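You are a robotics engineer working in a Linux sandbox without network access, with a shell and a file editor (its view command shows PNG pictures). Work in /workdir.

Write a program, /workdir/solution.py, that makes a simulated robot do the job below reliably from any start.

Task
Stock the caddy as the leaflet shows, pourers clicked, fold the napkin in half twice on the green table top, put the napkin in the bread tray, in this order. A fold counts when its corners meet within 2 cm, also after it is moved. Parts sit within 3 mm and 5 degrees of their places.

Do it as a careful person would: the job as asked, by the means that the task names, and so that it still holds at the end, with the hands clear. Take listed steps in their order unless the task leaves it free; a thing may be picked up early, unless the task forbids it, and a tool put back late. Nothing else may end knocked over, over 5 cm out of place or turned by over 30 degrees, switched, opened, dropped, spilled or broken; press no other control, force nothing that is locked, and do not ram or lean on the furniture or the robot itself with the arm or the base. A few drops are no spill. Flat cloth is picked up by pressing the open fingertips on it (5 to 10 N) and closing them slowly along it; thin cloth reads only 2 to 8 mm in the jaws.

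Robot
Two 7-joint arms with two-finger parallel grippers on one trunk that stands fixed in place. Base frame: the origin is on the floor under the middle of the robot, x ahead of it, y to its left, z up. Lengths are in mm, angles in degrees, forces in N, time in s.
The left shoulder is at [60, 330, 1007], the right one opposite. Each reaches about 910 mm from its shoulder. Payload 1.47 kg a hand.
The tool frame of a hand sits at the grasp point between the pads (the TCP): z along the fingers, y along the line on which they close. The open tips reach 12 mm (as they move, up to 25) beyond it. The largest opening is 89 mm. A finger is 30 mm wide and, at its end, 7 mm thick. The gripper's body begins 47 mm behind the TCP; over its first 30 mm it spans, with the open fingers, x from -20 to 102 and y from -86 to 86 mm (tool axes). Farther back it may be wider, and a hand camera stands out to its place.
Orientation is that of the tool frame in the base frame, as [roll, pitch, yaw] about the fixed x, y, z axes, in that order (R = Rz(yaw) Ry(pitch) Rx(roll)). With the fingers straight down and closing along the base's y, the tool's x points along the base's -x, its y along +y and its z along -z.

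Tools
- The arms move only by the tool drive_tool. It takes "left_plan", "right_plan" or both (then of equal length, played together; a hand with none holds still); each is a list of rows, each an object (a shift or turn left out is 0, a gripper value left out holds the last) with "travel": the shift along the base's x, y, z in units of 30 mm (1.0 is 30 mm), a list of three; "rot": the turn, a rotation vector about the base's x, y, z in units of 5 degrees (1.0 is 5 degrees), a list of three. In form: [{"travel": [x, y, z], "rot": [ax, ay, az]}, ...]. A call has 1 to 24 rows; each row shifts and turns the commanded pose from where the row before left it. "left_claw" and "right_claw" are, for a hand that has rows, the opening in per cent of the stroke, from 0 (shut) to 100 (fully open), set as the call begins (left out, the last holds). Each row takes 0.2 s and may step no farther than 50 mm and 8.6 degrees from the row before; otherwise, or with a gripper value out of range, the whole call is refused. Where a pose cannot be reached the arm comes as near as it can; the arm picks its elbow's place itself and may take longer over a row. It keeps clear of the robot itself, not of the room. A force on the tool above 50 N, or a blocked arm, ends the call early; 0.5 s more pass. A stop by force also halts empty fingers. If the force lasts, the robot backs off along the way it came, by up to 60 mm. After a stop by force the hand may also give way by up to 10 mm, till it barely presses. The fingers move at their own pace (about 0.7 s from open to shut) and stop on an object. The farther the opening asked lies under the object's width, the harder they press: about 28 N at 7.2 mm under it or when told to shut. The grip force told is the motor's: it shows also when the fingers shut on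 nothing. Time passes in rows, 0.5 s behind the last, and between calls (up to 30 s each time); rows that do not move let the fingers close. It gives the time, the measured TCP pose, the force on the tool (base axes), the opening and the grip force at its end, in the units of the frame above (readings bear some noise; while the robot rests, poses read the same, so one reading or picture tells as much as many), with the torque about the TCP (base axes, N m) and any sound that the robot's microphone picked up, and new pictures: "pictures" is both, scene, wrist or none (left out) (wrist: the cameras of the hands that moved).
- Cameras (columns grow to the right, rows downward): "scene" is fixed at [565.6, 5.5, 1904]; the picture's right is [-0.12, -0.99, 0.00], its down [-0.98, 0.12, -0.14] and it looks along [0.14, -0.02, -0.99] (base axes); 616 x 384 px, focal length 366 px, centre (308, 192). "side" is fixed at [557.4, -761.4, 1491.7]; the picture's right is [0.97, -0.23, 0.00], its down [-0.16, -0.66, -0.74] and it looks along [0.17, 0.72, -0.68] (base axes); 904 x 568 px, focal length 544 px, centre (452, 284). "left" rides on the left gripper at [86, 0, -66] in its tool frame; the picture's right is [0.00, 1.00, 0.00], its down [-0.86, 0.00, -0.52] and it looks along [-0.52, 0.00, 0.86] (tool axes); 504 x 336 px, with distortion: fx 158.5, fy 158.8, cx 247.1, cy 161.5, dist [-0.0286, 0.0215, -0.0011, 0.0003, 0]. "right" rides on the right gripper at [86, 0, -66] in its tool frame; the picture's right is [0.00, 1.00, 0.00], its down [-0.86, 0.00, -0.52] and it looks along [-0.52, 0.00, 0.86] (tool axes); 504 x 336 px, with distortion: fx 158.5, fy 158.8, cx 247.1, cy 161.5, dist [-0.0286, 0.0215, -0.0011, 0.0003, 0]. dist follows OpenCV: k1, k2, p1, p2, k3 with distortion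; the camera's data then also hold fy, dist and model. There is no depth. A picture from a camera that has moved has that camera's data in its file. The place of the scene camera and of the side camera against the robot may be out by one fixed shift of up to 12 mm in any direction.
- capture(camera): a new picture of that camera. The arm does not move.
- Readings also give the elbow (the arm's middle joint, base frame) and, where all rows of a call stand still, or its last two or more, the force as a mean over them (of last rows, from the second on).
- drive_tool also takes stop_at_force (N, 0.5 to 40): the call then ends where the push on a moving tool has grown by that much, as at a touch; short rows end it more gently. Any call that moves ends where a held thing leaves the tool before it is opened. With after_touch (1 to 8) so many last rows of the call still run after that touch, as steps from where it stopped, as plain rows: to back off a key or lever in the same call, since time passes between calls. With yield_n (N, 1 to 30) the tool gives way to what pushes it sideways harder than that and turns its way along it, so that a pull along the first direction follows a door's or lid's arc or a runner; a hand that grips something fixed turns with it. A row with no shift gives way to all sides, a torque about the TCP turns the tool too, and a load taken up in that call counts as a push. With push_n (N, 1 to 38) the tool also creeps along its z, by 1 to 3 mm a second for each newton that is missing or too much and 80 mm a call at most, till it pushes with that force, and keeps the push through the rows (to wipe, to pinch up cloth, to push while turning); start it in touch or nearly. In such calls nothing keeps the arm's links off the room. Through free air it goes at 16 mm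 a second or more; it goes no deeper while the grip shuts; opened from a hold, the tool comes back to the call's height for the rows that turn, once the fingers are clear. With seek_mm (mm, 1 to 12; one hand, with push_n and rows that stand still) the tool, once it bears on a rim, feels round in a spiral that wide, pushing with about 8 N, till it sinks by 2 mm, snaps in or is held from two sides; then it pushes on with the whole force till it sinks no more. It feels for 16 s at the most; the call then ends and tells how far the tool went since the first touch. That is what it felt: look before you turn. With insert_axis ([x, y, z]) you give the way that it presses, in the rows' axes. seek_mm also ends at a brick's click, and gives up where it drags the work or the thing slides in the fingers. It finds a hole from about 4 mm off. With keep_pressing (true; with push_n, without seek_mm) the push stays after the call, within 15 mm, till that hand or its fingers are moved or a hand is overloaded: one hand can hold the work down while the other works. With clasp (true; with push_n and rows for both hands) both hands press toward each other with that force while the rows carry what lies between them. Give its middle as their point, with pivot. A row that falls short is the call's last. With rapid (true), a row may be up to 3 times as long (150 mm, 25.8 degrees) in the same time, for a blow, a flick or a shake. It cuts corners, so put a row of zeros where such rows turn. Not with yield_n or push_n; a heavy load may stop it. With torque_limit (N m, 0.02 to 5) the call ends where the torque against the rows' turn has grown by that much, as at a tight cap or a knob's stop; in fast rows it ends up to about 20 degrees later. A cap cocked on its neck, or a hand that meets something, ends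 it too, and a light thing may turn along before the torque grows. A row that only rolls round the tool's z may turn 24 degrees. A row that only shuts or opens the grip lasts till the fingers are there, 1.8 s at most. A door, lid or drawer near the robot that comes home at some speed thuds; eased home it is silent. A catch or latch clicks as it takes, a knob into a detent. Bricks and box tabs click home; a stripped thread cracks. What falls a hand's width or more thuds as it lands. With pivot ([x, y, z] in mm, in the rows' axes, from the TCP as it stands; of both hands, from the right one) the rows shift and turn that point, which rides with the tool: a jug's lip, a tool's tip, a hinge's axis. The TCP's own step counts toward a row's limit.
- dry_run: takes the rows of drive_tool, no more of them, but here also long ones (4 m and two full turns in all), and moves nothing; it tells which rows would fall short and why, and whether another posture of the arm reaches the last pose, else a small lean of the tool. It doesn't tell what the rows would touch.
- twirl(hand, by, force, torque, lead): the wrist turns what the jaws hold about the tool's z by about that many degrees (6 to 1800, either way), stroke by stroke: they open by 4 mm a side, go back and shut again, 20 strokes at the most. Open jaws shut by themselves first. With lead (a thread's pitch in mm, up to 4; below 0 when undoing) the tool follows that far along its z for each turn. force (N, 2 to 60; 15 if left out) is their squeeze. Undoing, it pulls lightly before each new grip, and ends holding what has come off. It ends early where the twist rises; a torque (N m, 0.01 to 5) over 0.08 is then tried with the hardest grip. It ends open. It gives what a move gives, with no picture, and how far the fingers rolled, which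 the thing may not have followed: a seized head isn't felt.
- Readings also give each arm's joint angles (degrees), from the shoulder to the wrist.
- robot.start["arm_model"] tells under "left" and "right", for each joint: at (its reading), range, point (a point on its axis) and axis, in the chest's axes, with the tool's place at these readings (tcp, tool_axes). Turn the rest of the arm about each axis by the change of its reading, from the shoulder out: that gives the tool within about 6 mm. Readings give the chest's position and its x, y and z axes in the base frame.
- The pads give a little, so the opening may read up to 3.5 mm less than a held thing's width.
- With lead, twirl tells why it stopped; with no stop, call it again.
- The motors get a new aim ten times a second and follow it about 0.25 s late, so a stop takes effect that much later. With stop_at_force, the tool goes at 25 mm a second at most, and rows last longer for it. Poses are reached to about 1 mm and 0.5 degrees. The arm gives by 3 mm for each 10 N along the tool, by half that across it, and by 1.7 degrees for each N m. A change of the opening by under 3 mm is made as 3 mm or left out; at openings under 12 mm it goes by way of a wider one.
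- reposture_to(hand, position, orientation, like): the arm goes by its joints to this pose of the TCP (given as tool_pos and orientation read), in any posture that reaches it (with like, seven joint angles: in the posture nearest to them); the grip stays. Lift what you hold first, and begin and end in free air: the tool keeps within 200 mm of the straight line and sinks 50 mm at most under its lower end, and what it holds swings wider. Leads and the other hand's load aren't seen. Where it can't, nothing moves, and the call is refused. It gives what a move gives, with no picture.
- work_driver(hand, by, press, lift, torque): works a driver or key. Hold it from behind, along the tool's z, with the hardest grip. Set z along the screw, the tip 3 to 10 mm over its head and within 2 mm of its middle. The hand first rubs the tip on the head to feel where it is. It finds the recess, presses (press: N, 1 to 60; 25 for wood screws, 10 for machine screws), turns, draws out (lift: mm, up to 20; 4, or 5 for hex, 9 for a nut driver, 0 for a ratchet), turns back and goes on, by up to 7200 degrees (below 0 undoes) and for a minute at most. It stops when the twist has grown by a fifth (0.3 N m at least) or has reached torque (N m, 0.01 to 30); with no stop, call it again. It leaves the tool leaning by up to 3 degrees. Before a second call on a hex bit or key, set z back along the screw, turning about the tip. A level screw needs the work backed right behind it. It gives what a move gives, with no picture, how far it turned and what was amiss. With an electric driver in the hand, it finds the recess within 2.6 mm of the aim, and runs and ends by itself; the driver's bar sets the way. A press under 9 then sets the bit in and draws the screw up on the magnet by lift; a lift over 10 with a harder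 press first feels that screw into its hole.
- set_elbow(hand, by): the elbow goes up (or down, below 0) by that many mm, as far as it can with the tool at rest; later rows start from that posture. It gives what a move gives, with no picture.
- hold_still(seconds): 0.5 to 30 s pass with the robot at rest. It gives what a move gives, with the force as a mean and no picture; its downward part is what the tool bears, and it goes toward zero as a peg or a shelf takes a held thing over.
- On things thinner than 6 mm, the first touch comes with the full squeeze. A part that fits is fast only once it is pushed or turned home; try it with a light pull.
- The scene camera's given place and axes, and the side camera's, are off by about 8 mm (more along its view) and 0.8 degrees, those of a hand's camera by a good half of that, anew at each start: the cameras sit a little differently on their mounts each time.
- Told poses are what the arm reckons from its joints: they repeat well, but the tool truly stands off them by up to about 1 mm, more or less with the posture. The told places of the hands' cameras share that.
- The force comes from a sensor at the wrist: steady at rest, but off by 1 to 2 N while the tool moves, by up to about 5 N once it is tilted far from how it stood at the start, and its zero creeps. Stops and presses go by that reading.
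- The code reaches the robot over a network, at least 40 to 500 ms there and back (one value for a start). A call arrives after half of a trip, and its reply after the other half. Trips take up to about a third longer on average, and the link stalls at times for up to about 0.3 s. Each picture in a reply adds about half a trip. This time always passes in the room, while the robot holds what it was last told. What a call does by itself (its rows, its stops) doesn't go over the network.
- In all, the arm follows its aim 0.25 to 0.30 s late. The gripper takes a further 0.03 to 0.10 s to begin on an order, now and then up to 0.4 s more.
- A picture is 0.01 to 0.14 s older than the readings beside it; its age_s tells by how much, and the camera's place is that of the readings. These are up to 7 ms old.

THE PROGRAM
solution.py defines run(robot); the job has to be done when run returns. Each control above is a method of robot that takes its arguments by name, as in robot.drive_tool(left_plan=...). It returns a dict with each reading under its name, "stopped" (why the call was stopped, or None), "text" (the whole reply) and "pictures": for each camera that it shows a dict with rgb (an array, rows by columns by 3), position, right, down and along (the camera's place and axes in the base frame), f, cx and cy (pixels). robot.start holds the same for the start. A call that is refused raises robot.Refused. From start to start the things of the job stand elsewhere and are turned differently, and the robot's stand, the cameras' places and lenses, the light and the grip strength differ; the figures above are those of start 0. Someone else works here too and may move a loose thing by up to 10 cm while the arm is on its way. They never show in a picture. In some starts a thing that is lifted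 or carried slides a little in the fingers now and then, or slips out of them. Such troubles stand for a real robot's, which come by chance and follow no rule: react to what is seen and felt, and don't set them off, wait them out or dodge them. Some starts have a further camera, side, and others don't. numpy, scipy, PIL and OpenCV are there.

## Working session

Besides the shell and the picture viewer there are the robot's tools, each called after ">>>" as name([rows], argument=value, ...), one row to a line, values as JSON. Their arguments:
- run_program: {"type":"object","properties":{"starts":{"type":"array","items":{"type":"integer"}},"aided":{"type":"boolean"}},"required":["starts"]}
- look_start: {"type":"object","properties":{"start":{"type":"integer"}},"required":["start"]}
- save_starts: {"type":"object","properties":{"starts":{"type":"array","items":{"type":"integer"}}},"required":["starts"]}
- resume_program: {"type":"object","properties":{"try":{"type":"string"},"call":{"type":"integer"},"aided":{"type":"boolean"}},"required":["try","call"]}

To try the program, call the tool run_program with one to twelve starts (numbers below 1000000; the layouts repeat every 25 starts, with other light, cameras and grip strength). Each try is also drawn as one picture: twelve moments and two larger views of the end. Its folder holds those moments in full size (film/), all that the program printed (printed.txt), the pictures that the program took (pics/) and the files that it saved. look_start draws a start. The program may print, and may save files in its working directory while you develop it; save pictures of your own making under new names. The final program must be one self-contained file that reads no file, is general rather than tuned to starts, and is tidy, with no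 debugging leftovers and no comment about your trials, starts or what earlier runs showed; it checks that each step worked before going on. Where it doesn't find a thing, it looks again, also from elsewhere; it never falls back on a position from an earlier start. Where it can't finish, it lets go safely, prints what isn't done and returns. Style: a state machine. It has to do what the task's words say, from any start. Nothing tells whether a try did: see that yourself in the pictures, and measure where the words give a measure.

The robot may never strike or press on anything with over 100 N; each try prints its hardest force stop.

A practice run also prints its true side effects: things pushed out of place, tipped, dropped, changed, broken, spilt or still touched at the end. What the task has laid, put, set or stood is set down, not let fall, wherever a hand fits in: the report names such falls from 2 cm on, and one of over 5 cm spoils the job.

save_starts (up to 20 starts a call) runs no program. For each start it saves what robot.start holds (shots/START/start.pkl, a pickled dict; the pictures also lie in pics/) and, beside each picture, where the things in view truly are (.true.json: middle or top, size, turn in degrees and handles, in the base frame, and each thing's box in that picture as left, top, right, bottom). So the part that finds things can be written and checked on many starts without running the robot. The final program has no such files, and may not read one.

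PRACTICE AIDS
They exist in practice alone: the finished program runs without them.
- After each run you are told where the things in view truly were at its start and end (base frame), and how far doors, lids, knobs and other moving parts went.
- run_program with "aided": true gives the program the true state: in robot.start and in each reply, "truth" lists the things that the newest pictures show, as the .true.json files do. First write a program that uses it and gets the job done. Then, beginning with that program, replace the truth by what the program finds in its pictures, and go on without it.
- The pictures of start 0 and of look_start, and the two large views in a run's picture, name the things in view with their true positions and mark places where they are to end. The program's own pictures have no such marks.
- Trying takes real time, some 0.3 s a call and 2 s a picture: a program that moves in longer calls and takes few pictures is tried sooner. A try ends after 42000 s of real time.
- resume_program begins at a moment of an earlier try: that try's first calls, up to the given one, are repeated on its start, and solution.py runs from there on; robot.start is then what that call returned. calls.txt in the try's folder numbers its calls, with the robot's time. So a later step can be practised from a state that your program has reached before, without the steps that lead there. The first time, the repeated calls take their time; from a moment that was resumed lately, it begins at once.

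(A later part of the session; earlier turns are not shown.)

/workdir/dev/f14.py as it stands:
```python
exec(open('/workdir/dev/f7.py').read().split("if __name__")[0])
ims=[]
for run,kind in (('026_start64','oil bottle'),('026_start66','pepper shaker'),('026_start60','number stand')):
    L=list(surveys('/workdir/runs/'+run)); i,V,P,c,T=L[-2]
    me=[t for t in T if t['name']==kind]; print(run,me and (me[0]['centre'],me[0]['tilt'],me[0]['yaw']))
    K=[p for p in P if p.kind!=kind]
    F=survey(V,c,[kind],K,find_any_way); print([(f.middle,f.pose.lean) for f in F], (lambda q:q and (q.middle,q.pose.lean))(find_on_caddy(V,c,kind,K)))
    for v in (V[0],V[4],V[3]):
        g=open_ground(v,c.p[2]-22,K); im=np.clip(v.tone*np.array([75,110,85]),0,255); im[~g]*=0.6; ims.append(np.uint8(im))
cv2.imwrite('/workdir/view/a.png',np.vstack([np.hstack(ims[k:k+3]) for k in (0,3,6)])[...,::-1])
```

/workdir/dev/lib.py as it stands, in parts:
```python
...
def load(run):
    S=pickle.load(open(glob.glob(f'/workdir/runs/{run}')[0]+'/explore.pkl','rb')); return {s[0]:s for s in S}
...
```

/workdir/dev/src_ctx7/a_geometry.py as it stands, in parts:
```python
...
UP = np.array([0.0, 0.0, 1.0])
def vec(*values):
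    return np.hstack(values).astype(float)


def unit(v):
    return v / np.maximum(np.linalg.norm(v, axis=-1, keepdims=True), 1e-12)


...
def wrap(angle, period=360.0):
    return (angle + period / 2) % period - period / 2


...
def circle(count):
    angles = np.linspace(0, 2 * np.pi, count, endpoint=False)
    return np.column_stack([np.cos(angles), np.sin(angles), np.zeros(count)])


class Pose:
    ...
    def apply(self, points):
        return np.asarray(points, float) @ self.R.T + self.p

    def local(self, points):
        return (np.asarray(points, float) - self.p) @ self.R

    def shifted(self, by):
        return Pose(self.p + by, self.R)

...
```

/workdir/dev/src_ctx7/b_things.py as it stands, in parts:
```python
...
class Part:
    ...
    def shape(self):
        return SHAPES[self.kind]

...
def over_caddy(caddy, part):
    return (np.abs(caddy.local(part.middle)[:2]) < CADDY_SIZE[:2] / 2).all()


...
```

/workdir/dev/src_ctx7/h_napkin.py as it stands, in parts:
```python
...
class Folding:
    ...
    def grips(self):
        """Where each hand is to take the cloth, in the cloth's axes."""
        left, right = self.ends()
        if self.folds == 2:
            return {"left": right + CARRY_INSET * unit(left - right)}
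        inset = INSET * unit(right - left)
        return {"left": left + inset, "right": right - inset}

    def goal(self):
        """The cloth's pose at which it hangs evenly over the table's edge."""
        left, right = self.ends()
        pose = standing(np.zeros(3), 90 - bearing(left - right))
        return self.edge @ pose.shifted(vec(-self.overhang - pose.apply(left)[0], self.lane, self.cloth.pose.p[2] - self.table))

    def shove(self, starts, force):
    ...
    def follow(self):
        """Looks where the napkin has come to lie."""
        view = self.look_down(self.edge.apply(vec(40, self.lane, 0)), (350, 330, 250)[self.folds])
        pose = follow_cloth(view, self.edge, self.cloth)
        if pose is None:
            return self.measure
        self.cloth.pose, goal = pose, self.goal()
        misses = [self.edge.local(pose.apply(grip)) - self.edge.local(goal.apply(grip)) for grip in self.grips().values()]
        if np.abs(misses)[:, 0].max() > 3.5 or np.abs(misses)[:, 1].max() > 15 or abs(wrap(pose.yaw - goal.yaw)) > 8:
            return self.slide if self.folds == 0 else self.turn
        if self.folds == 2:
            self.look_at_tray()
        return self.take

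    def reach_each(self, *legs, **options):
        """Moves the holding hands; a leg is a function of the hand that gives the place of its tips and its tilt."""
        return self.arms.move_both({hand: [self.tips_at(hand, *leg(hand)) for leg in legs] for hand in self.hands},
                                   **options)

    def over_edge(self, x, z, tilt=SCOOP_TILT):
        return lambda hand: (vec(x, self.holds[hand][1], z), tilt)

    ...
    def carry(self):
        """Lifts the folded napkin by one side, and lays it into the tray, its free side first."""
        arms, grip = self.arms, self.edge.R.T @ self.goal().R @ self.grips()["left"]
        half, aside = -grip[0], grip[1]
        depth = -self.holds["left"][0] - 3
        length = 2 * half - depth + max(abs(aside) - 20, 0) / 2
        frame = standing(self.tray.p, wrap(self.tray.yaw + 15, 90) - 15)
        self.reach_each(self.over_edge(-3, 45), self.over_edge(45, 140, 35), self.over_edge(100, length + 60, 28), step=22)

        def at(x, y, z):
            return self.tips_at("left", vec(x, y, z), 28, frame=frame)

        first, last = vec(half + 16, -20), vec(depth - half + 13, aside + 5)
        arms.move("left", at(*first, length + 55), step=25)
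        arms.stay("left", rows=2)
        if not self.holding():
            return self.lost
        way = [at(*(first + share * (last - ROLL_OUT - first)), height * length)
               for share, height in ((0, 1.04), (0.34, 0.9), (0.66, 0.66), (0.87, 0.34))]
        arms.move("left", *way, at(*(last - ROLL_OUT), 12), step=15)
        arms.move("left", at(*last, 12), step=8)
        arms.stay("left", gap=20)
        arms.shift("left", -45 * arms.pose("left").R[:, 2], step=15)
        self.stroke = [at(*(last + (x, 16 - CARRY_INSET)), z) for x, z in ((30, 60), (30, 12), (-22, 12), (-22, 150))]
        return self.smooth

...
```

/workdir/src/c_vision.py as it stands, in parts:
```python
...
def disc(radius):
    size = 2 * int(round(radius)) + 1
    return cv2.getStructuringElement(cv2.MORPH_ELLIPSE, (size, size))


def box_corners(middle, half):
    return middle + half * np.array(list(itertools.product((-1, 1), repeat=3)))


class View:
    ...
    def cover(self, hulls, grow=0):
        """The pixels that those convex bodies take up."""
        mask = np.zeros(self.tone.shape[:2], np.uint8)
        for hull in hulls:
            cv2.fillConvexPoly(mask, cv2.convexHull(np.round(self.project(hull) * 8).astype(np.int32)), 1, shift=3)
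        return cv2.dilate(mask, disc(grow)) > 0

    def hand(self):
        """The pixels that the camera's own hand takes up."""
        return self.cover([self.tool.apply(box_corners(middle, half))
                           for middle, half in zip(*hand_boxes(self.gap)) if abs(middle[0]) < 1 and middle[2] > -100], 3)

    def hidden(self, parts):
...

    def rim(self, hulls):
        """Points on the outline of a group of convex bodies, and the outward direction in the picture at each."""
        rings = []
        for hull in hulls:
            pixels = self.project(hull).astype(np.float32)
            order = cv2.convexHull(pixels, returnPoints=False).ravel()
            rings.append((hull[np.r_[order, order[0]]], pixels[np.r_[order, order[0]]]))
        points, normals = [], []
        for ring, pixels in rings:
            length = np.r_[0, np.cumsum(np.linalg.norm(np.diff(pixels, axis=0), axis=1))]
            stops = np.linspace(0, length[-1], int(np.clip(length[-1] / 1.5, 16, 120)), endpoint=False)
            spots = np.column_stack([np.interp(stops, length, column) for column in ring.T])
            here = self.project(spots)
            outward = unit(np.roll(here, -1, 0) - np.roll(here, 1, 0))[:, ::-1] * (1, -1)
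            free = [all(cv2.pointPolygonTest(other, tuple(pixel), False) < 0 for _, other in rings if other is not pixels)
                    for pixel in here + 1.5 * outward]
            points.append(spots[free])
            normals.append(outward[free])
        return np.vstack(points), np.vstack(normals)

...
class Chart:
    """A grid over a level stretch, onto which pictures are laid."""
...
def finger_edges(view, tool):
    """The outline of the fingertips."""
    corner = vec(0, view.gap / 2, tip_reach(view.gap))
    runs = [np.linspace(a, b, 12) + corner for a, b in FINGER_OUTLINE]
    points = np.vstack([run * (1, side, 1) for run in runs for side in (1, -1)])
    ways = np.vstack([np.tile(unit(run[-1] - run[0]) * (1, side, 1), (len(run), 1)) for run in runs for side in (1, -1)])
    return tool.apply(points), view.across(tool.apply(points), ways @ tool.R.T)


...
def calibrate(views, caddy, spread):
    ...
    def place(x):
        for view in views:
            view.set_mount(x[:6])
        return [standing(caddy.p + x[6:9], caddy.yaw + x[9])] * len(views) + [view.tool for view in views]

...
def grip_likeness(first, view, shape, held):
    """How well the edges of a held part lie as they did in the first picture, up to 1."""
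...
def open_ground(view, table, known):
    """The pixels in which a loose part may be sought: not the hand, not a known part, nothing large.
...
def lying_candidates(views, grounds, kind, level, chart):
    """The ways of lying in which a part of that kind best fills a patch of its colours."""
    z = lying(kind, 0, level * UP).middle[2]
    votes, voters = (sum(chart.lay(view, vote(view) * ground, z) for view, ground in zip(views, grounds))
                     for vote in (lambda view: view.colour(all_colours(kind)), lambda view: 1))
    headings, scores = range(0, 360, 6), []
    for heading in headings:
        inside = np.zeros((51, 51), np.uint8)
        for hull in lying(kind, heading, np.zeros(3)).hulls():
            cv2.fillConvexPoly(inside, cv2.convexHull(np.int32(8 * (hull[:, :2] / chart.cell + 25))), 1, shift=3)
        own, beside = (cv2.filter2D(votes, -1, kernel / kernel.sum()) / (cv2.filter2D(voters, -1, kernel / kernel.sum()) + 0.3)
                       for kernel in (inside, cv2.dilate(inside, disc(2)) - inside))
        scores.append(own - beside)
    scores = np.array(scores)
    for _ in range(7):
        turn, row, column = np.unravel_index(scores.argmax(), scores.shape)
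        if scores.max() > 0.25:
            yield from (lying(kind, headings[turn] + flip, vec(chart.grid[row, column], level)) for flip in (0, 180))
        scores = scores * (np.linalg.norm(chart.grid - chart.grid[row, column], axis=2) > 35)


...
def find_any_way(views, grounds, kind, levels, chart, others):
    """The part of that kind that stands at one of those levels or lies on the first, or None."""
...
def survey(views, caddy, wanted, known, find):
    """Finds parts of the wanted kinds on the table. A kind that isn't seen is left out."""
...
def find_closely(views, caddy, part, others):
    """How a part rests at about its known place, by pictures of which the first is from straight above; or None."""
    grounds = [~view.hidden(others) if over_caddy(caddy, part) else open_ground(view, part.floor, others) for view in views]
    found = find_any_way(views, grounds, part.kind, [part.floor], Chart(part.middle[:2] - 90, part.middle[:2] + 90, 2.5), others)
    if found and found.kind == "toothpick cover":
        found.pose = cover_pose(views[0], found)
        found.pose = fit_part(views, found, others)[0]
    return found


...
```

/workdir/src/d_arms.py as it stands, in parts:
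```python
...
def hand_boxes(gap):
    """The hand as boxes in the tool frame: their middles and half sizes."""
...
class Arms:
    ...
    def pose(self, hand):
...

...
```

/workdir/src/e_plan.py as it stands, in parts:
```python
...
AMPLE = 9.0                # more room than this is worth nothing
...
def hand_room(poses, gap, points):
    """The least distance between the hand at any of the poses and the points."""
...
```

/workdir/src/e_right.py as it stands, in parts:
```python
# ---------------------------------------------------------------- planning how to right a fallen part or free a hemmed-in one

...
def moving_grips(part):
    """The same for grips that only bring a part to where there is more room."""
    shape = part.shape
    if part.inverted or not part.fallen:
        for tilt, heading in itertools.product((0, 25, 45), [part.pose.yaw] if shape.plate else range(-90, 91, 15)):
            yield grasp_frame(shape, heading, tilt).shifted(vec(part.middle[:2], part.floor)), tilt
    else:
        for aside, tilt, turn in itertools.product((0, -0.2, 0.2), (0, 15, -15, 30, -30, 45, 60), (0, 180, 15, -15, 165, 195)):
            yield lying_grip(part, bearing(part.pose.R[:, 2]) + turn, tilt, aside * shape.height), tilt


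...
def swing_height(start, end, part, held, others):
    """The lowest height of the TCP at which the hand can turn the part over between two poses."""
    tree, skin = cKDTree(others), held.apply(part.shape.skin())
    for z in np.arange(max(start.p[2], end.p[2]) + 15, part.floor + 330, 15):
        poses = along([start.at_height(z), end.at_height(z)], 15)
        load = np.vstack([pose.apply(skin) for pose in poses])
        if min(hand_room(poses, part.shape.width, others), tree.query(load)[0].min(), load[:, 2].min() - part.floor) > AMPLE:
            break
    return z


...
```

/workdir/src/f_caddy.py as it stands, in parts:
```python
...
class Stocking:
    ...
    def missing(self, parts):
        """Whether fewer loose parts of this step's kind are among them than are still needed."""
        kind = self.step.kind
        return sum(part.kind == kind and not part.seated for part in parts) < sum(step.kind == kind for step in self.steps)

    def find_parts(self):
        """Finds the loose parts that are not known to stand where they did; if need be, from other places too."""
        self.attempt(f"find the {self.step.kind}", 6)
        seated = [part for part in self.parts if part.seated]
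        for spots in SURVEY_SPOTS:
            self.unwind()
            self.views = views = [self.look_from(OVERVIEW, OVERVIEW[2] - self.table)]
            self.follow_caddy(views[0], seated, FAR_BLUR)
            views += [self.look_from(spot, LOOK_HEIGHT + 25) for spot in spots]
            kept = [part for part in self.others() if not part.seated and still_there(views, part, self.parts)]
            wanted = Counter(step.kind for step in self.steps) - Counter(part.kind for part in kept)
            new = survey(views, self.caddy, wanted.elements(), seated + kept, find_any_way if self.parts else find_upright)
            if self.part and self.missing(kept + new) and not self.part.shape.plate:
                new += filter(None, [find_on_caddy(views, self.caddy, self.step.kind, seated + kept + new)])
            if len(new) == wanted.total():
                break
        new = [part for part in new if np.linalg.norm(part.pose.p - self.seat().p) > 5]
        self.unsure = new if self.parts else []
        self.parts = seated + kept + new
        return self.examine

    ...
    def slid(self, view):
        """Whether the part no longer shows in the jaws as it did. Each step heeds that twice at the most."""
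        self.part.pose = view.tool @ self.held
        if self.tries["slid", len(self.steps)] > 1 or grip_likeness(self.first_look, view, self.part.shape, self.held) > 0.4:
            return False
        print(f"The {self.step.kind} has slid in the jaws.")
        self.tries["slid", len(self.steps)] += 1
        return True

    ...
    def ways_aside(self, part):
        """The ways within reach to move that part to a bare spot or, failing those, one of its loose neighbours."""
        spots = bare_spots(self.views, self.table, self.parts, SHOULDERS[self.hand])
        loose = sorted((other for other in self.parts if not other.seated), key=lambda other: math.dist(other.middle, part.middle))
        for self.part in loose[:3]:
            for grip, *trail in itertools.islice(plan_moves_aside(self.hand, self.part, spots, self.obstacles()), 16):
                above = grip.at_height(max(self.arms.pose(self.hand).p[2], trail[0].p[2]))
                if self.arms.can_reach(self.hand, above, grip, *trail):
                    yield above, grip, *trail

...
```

```bash
cd /workdir; python3 - <<'E'
def rep(p,*pairs):
    s=open('src/'+p).read()
    for a,b in pairs:
        assert s.count(a)==1,(p,a,s.count(a))
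        s=s.replace(a,b)
    open('src/'+p,'w').write(s)
rep('c_vision.py',
('''        return self.cover([self.tool.apply(box_corners(middle, half))
                           for middle, half in zip(*hand_boxes(self.gap)) if abs(middle[0]) < 1 and middle[2] > -100], 3)
''','''        return self.cover([self.tool.apply(box_corners(middle, half)) for middle, half in zip(*hand_boxes(self.gap))
                           if abs(middle[0]) < 1 and middle[2] > -100], 3)
'''),
('''            free = [all(cv2.pointPolygonTest(other, tuple(pixel), False) < 0 for _, other in rings if other is not pixels)
                    for pixel in here + 1.5 * outward]
''','''            others = [other for _, other in rings if other is not pixels]
            free = [all(cv2.pointPolygonTest(other, tuple(pixel), False) < 0 for other in others)
                    for pixel in here + 1.5 * outward]
'''),
('''    ways = np.vstack([np.tile(unit(run[-1] - run[0]) * (1, side, 1), (len(run), 1)) for run in runs for side in (1, -1)])
''','''    ways = np.vstack([np.tile(unit(run[-1] - run[0]) * (1, side, 1), (len(run), 1))
                      for run in runs for side in (1, -1)])
'''),
('''    for view in views:
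        flank = view.cover([part.pose.apply(np.vstack([14 * circle(16) + (z + k) * UP for k in (-3, 3)]))]) & ~view.hand()
''','''    band = part.pose.apply(np.vstack([14 * circle(16) + (z + k) * UP for k in (-3, 3)]))
    for view in views:
        flank = view.cover([band]) & ~view.hand()
'''),
('''        own, beside = (cv2.filter2D(votes, -1, kernel / kernel.sum()) / (cv2.filter2D(voters, -1, kernel / kernel.sum()) + 0.3)
                       for kernel in (inside, cv2.dilate(inside, disc(2)) - inside))
''','''        own, beside = (cv2.filter2D(votes, -1, kernel) / (cv2.filter2D(voters, -1, kernel) + 0.3)
                       for kernel in (mask / mask.sum() for mask in (inside, cv2.dilate(inside, disc(2)) - inside)))
'''),
('''    grounds = [~view.hidden(others) if over_caddy(caddy, part) else open_ground(view, part.floor, others) for view in views]
    found = find_any_way(views, grounds, part.kind, [part.floor], Chart(part.middle[:2] - 90, part.middle[:2] + 90, 2.5), others)
''','''    grounds = [~view.hidden(others) if over_caddy(caddy, part) else open_ground(view, part.floor, others)
               for view in views]
    chart = Chart(part.middle[:2] - 90, part.middle[:2] + 90, 2.5)
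    found = find_any_way(views, grounds, part.kind, [part.floor], chart, others)
'''))
rep('e_right.py',
("planning how to right a fallen part or free a hemmed-in one","planning for a fallen or hemmed-in part"),
('''        for aside, tilt, turn in itertools.product((0, -0.2, 0.2), (0, 15, -15, 30, -30, 45, 60), (0, 180, 15, -15, 165, 195)):
''','''        for aside, tilt, turn in itertools.product((0, -0.2, 0.2), (0, 15, -15, 30, -30, 45, 60),
                                                   (0, 180, 15, -15, 165, 195)):
'''),
('''        if min(hand_room(poses, part.shape.width, others), tree.query(load)[0].min(), load[:, 2].min() - part.floor) > AMPLE:
''','''        rooms = hand_room(poses, part.shape.width, others), tree.query(load)[0].min(), load[:, 2].min() - part.floor
        if min(rooms) > AMPLE:
'''))
rep('f_caddy.py',
('''        kind = self.step.kind
        return sum(part.kind == kind and not part.seated for part in parts) < sum(step.kind == kind for step in self.steps)
''','''        needed = sum(step.kind == self.step.kind for step in self.steps)
        return sum(part.kind == self.step.kind and not part.seated for part in parts) < needed
'''),
('''            new = survey(views, self.caddy, wanted.elements(), seated + kept, find_any_way if self.parts else find_upright)
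''','''            find = find_any_way if self.parts else find_upright
            new = survey(views, self.caddy, wanted.elements(), seated + kept, find)
'''),
('''        if self.tries["slid", len(self.steps)] > 1 or grip_likeness(self.first_look, view, self.part.shape, self.held) > 0.4:
''','''        if (self.tries["slid", len(self.steps)] > 1
                or grip_likeness(self.first_look, view, self.part.shape, self.held) > 0.4):
'''),
('''        loose = sorted((other for other in self.parts if not other.seated), key=lambda other: math.dist(other.middle, part.middle))
        for self.part in loose[:3]:
''','''        loose = [other for other in self.parts if not other.seated]
        for self.part in sorted(loose, key=lambda other: math.dist(other.middle, part.middle))[:3]:
'''))
rep('h_napkin.py',
('''        return self.edge @ pose.shifted(vec(-self.overhang - pose.apply(left)[0], self.lane, self.cloth.pose.p[2] - self.table))
''','''        height = self.cloth.pose.p[2] - self.table
        return self.edge @ pose.shifted(vec(-self.overhang - pose.apply(left)[0], self.lane, height))
'''),
('''        misses = [self.edge.local(pose.apply(grip)) - self.edge.local(goal.apply(grip)) for grip in self.grips().values()]
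        if np.abs(misses)[:, 0].max() > 3.5 or np.abs(misses)[:, 1].max() > 15 or abs(wrap(pose.yaw - goal.yaw)) > 8:
''','''        grips = list(self.grips().values())
        misses = np.abs(self.edge.local(pose.apply(grips)) - self.edge.local(goal.apply(grips)))
        if misses[:, 0].max() > 3.5 or misses[:, 1].max() > 15 or abs(wrap(pose.yaw - goal.yaw)) > 8:
'''),
('''        self.reach_each(self.over_edge(-3, 45), self.over_edge(45, 140, 35), self.over_edge(100, length + 60, 28), step=22)
''','''        self.reach_each(self.over_edge(-3, 45), self.over_edge(45, 140, 35), self.over_edge(100, length + 60, 28),
                        step=22)
'''))
E
dev/build.sh; awk 'length>120{print FILENAME":"FNR": "length}' src/*.py; python3 dev/f14.py; cat dev/smoke.py | head -30; python3 dev/f10.py 0 | head -3
```

```text
2010 solution.py
026_start64 ([644.0, -48.0, 762.0], 91, 92.0)
[(array([643.56, -45.35, 761.87]), 89.99999999999999)] None
026_start66 ([652.0, -42.0, 758.0], 90, 96.0)
[(array([653.92, -42.23, 757.04]), 89.99999999999999)] None
026_start60 ([732.0, -297.0, 752.0], 96, 136.0)
[] None
import pickle,numpy as np,os
os.chdir('/tmp')
exec(open('/workdir/solution.py').read())
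st=pickle.load(open('/workdir/shots/9/start.pkl','rb'))
class Fake:
    Refused=KeyError
    def __init__(s): s.start=st; s.r={k:v for k,v in st.items()}; s.r['stopped']=None; s.r['text']=''
    def drive_tool(s,**k):
        s.r=dict(s.r)
        for h in('left','right'):
            assert len(k.get(h+'_plan',[]))<=24
            s.r[h+'_ft_force']=[0,0,k.get('push_n',0)]
            for row in k.get(h+'_plan',[]):
                s.r[h+'_tool_pos']=np.round(np.array(s.r[h+'_tool_pos'])+30*np.array(row['travel']),2).tolist()
                s.r[h+'_orientation']=(Rotation.from_rotvec(5*np.array(row.get('rot',[0,0,0])),degrees=True)*Rotation.from_euler('xyz',s.r[h+'_orientation'],degrees=True)).as_euler('xyz',degrees=True).tolist()
            if h+'_claw' in k: s.r[h+'_finger_gap']=max(3.2,k[h+'_claw']*.89)
        return s.r
    def reposture_to(s,hand,position,orientation,like):
        s.r=dict(s.r); s.r[hand+'_tool_pos']=np.round(position,2).tolist(); s.r[hand+'_orientation']=orientation; s.r[hand+'_joint angles']=like; return s.r
    def capture(s,camera): return {'pictures':{camera:st['pictures']['left']}}
    def dry_run(s,**k): return {'text':''}
CARRY=((1,3),.65)
arms=Arms(Spy(Fake())); S=Stocking(arms); S.caddy=standing((810,-225,762)); F=Folding(arms,S)
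find_table_edge=lambda v,z:standing((495,0,z)); find_tray=lambda v,z:standing((760,440,746),20)
def find_cloth(v,e,z,yaw):
    sx,sy=((343,343),(343,162),(162,162))[F.folds]
    c=np.column_stack([CORNERS,np.zeros(4)])*(sx/2,sy/2,0); return Cloth(standing((731,103,z) if F.folds==0 else (650,90,z),yaw) if z<748 else standing((760,440,z),20),c,c)
follow_cloth=lambda v,e,c:c.pose
state=F.begin
while state: state=state()
016_start25 10 10 worst 2.8 kept 10
016_start27 10 10 worst 3.3 kept 10
016_start31 10 10 worst 2.0 kept 10Traceback (most recent call last):
  File "/workdir/dev/f10.py", line 11, in <module>
    print(run[-11:],len(P),len(F),'worst',round(max(d),1),'kept',sum(still_there(V,f,F) for f in F),flush=True)
    ~~~~~^^^^^^^^^^^^^^^^^^^^^^^^^^^^^^^^^^^^^^^^^^^^^^^^^^^^^^^^^^^^^^^^^^^^^^^^^^^^^^^^^^^^^^^^^^^^^^^^^^^^^^
BrokenPipeError: [Errno 32] Broken pipe
Exception ignored on flushing sys.stdout:
BrokenPipeError: [Errno 32] Broken pipe
```

```bash
cd /workdir; cp solution.py dev/clean_b.py; cp -r src dev/src_clean_b; grep -c "" solution.py; grep -n "open(\|pickle\|truth" solution.py
```

```text
2010
```

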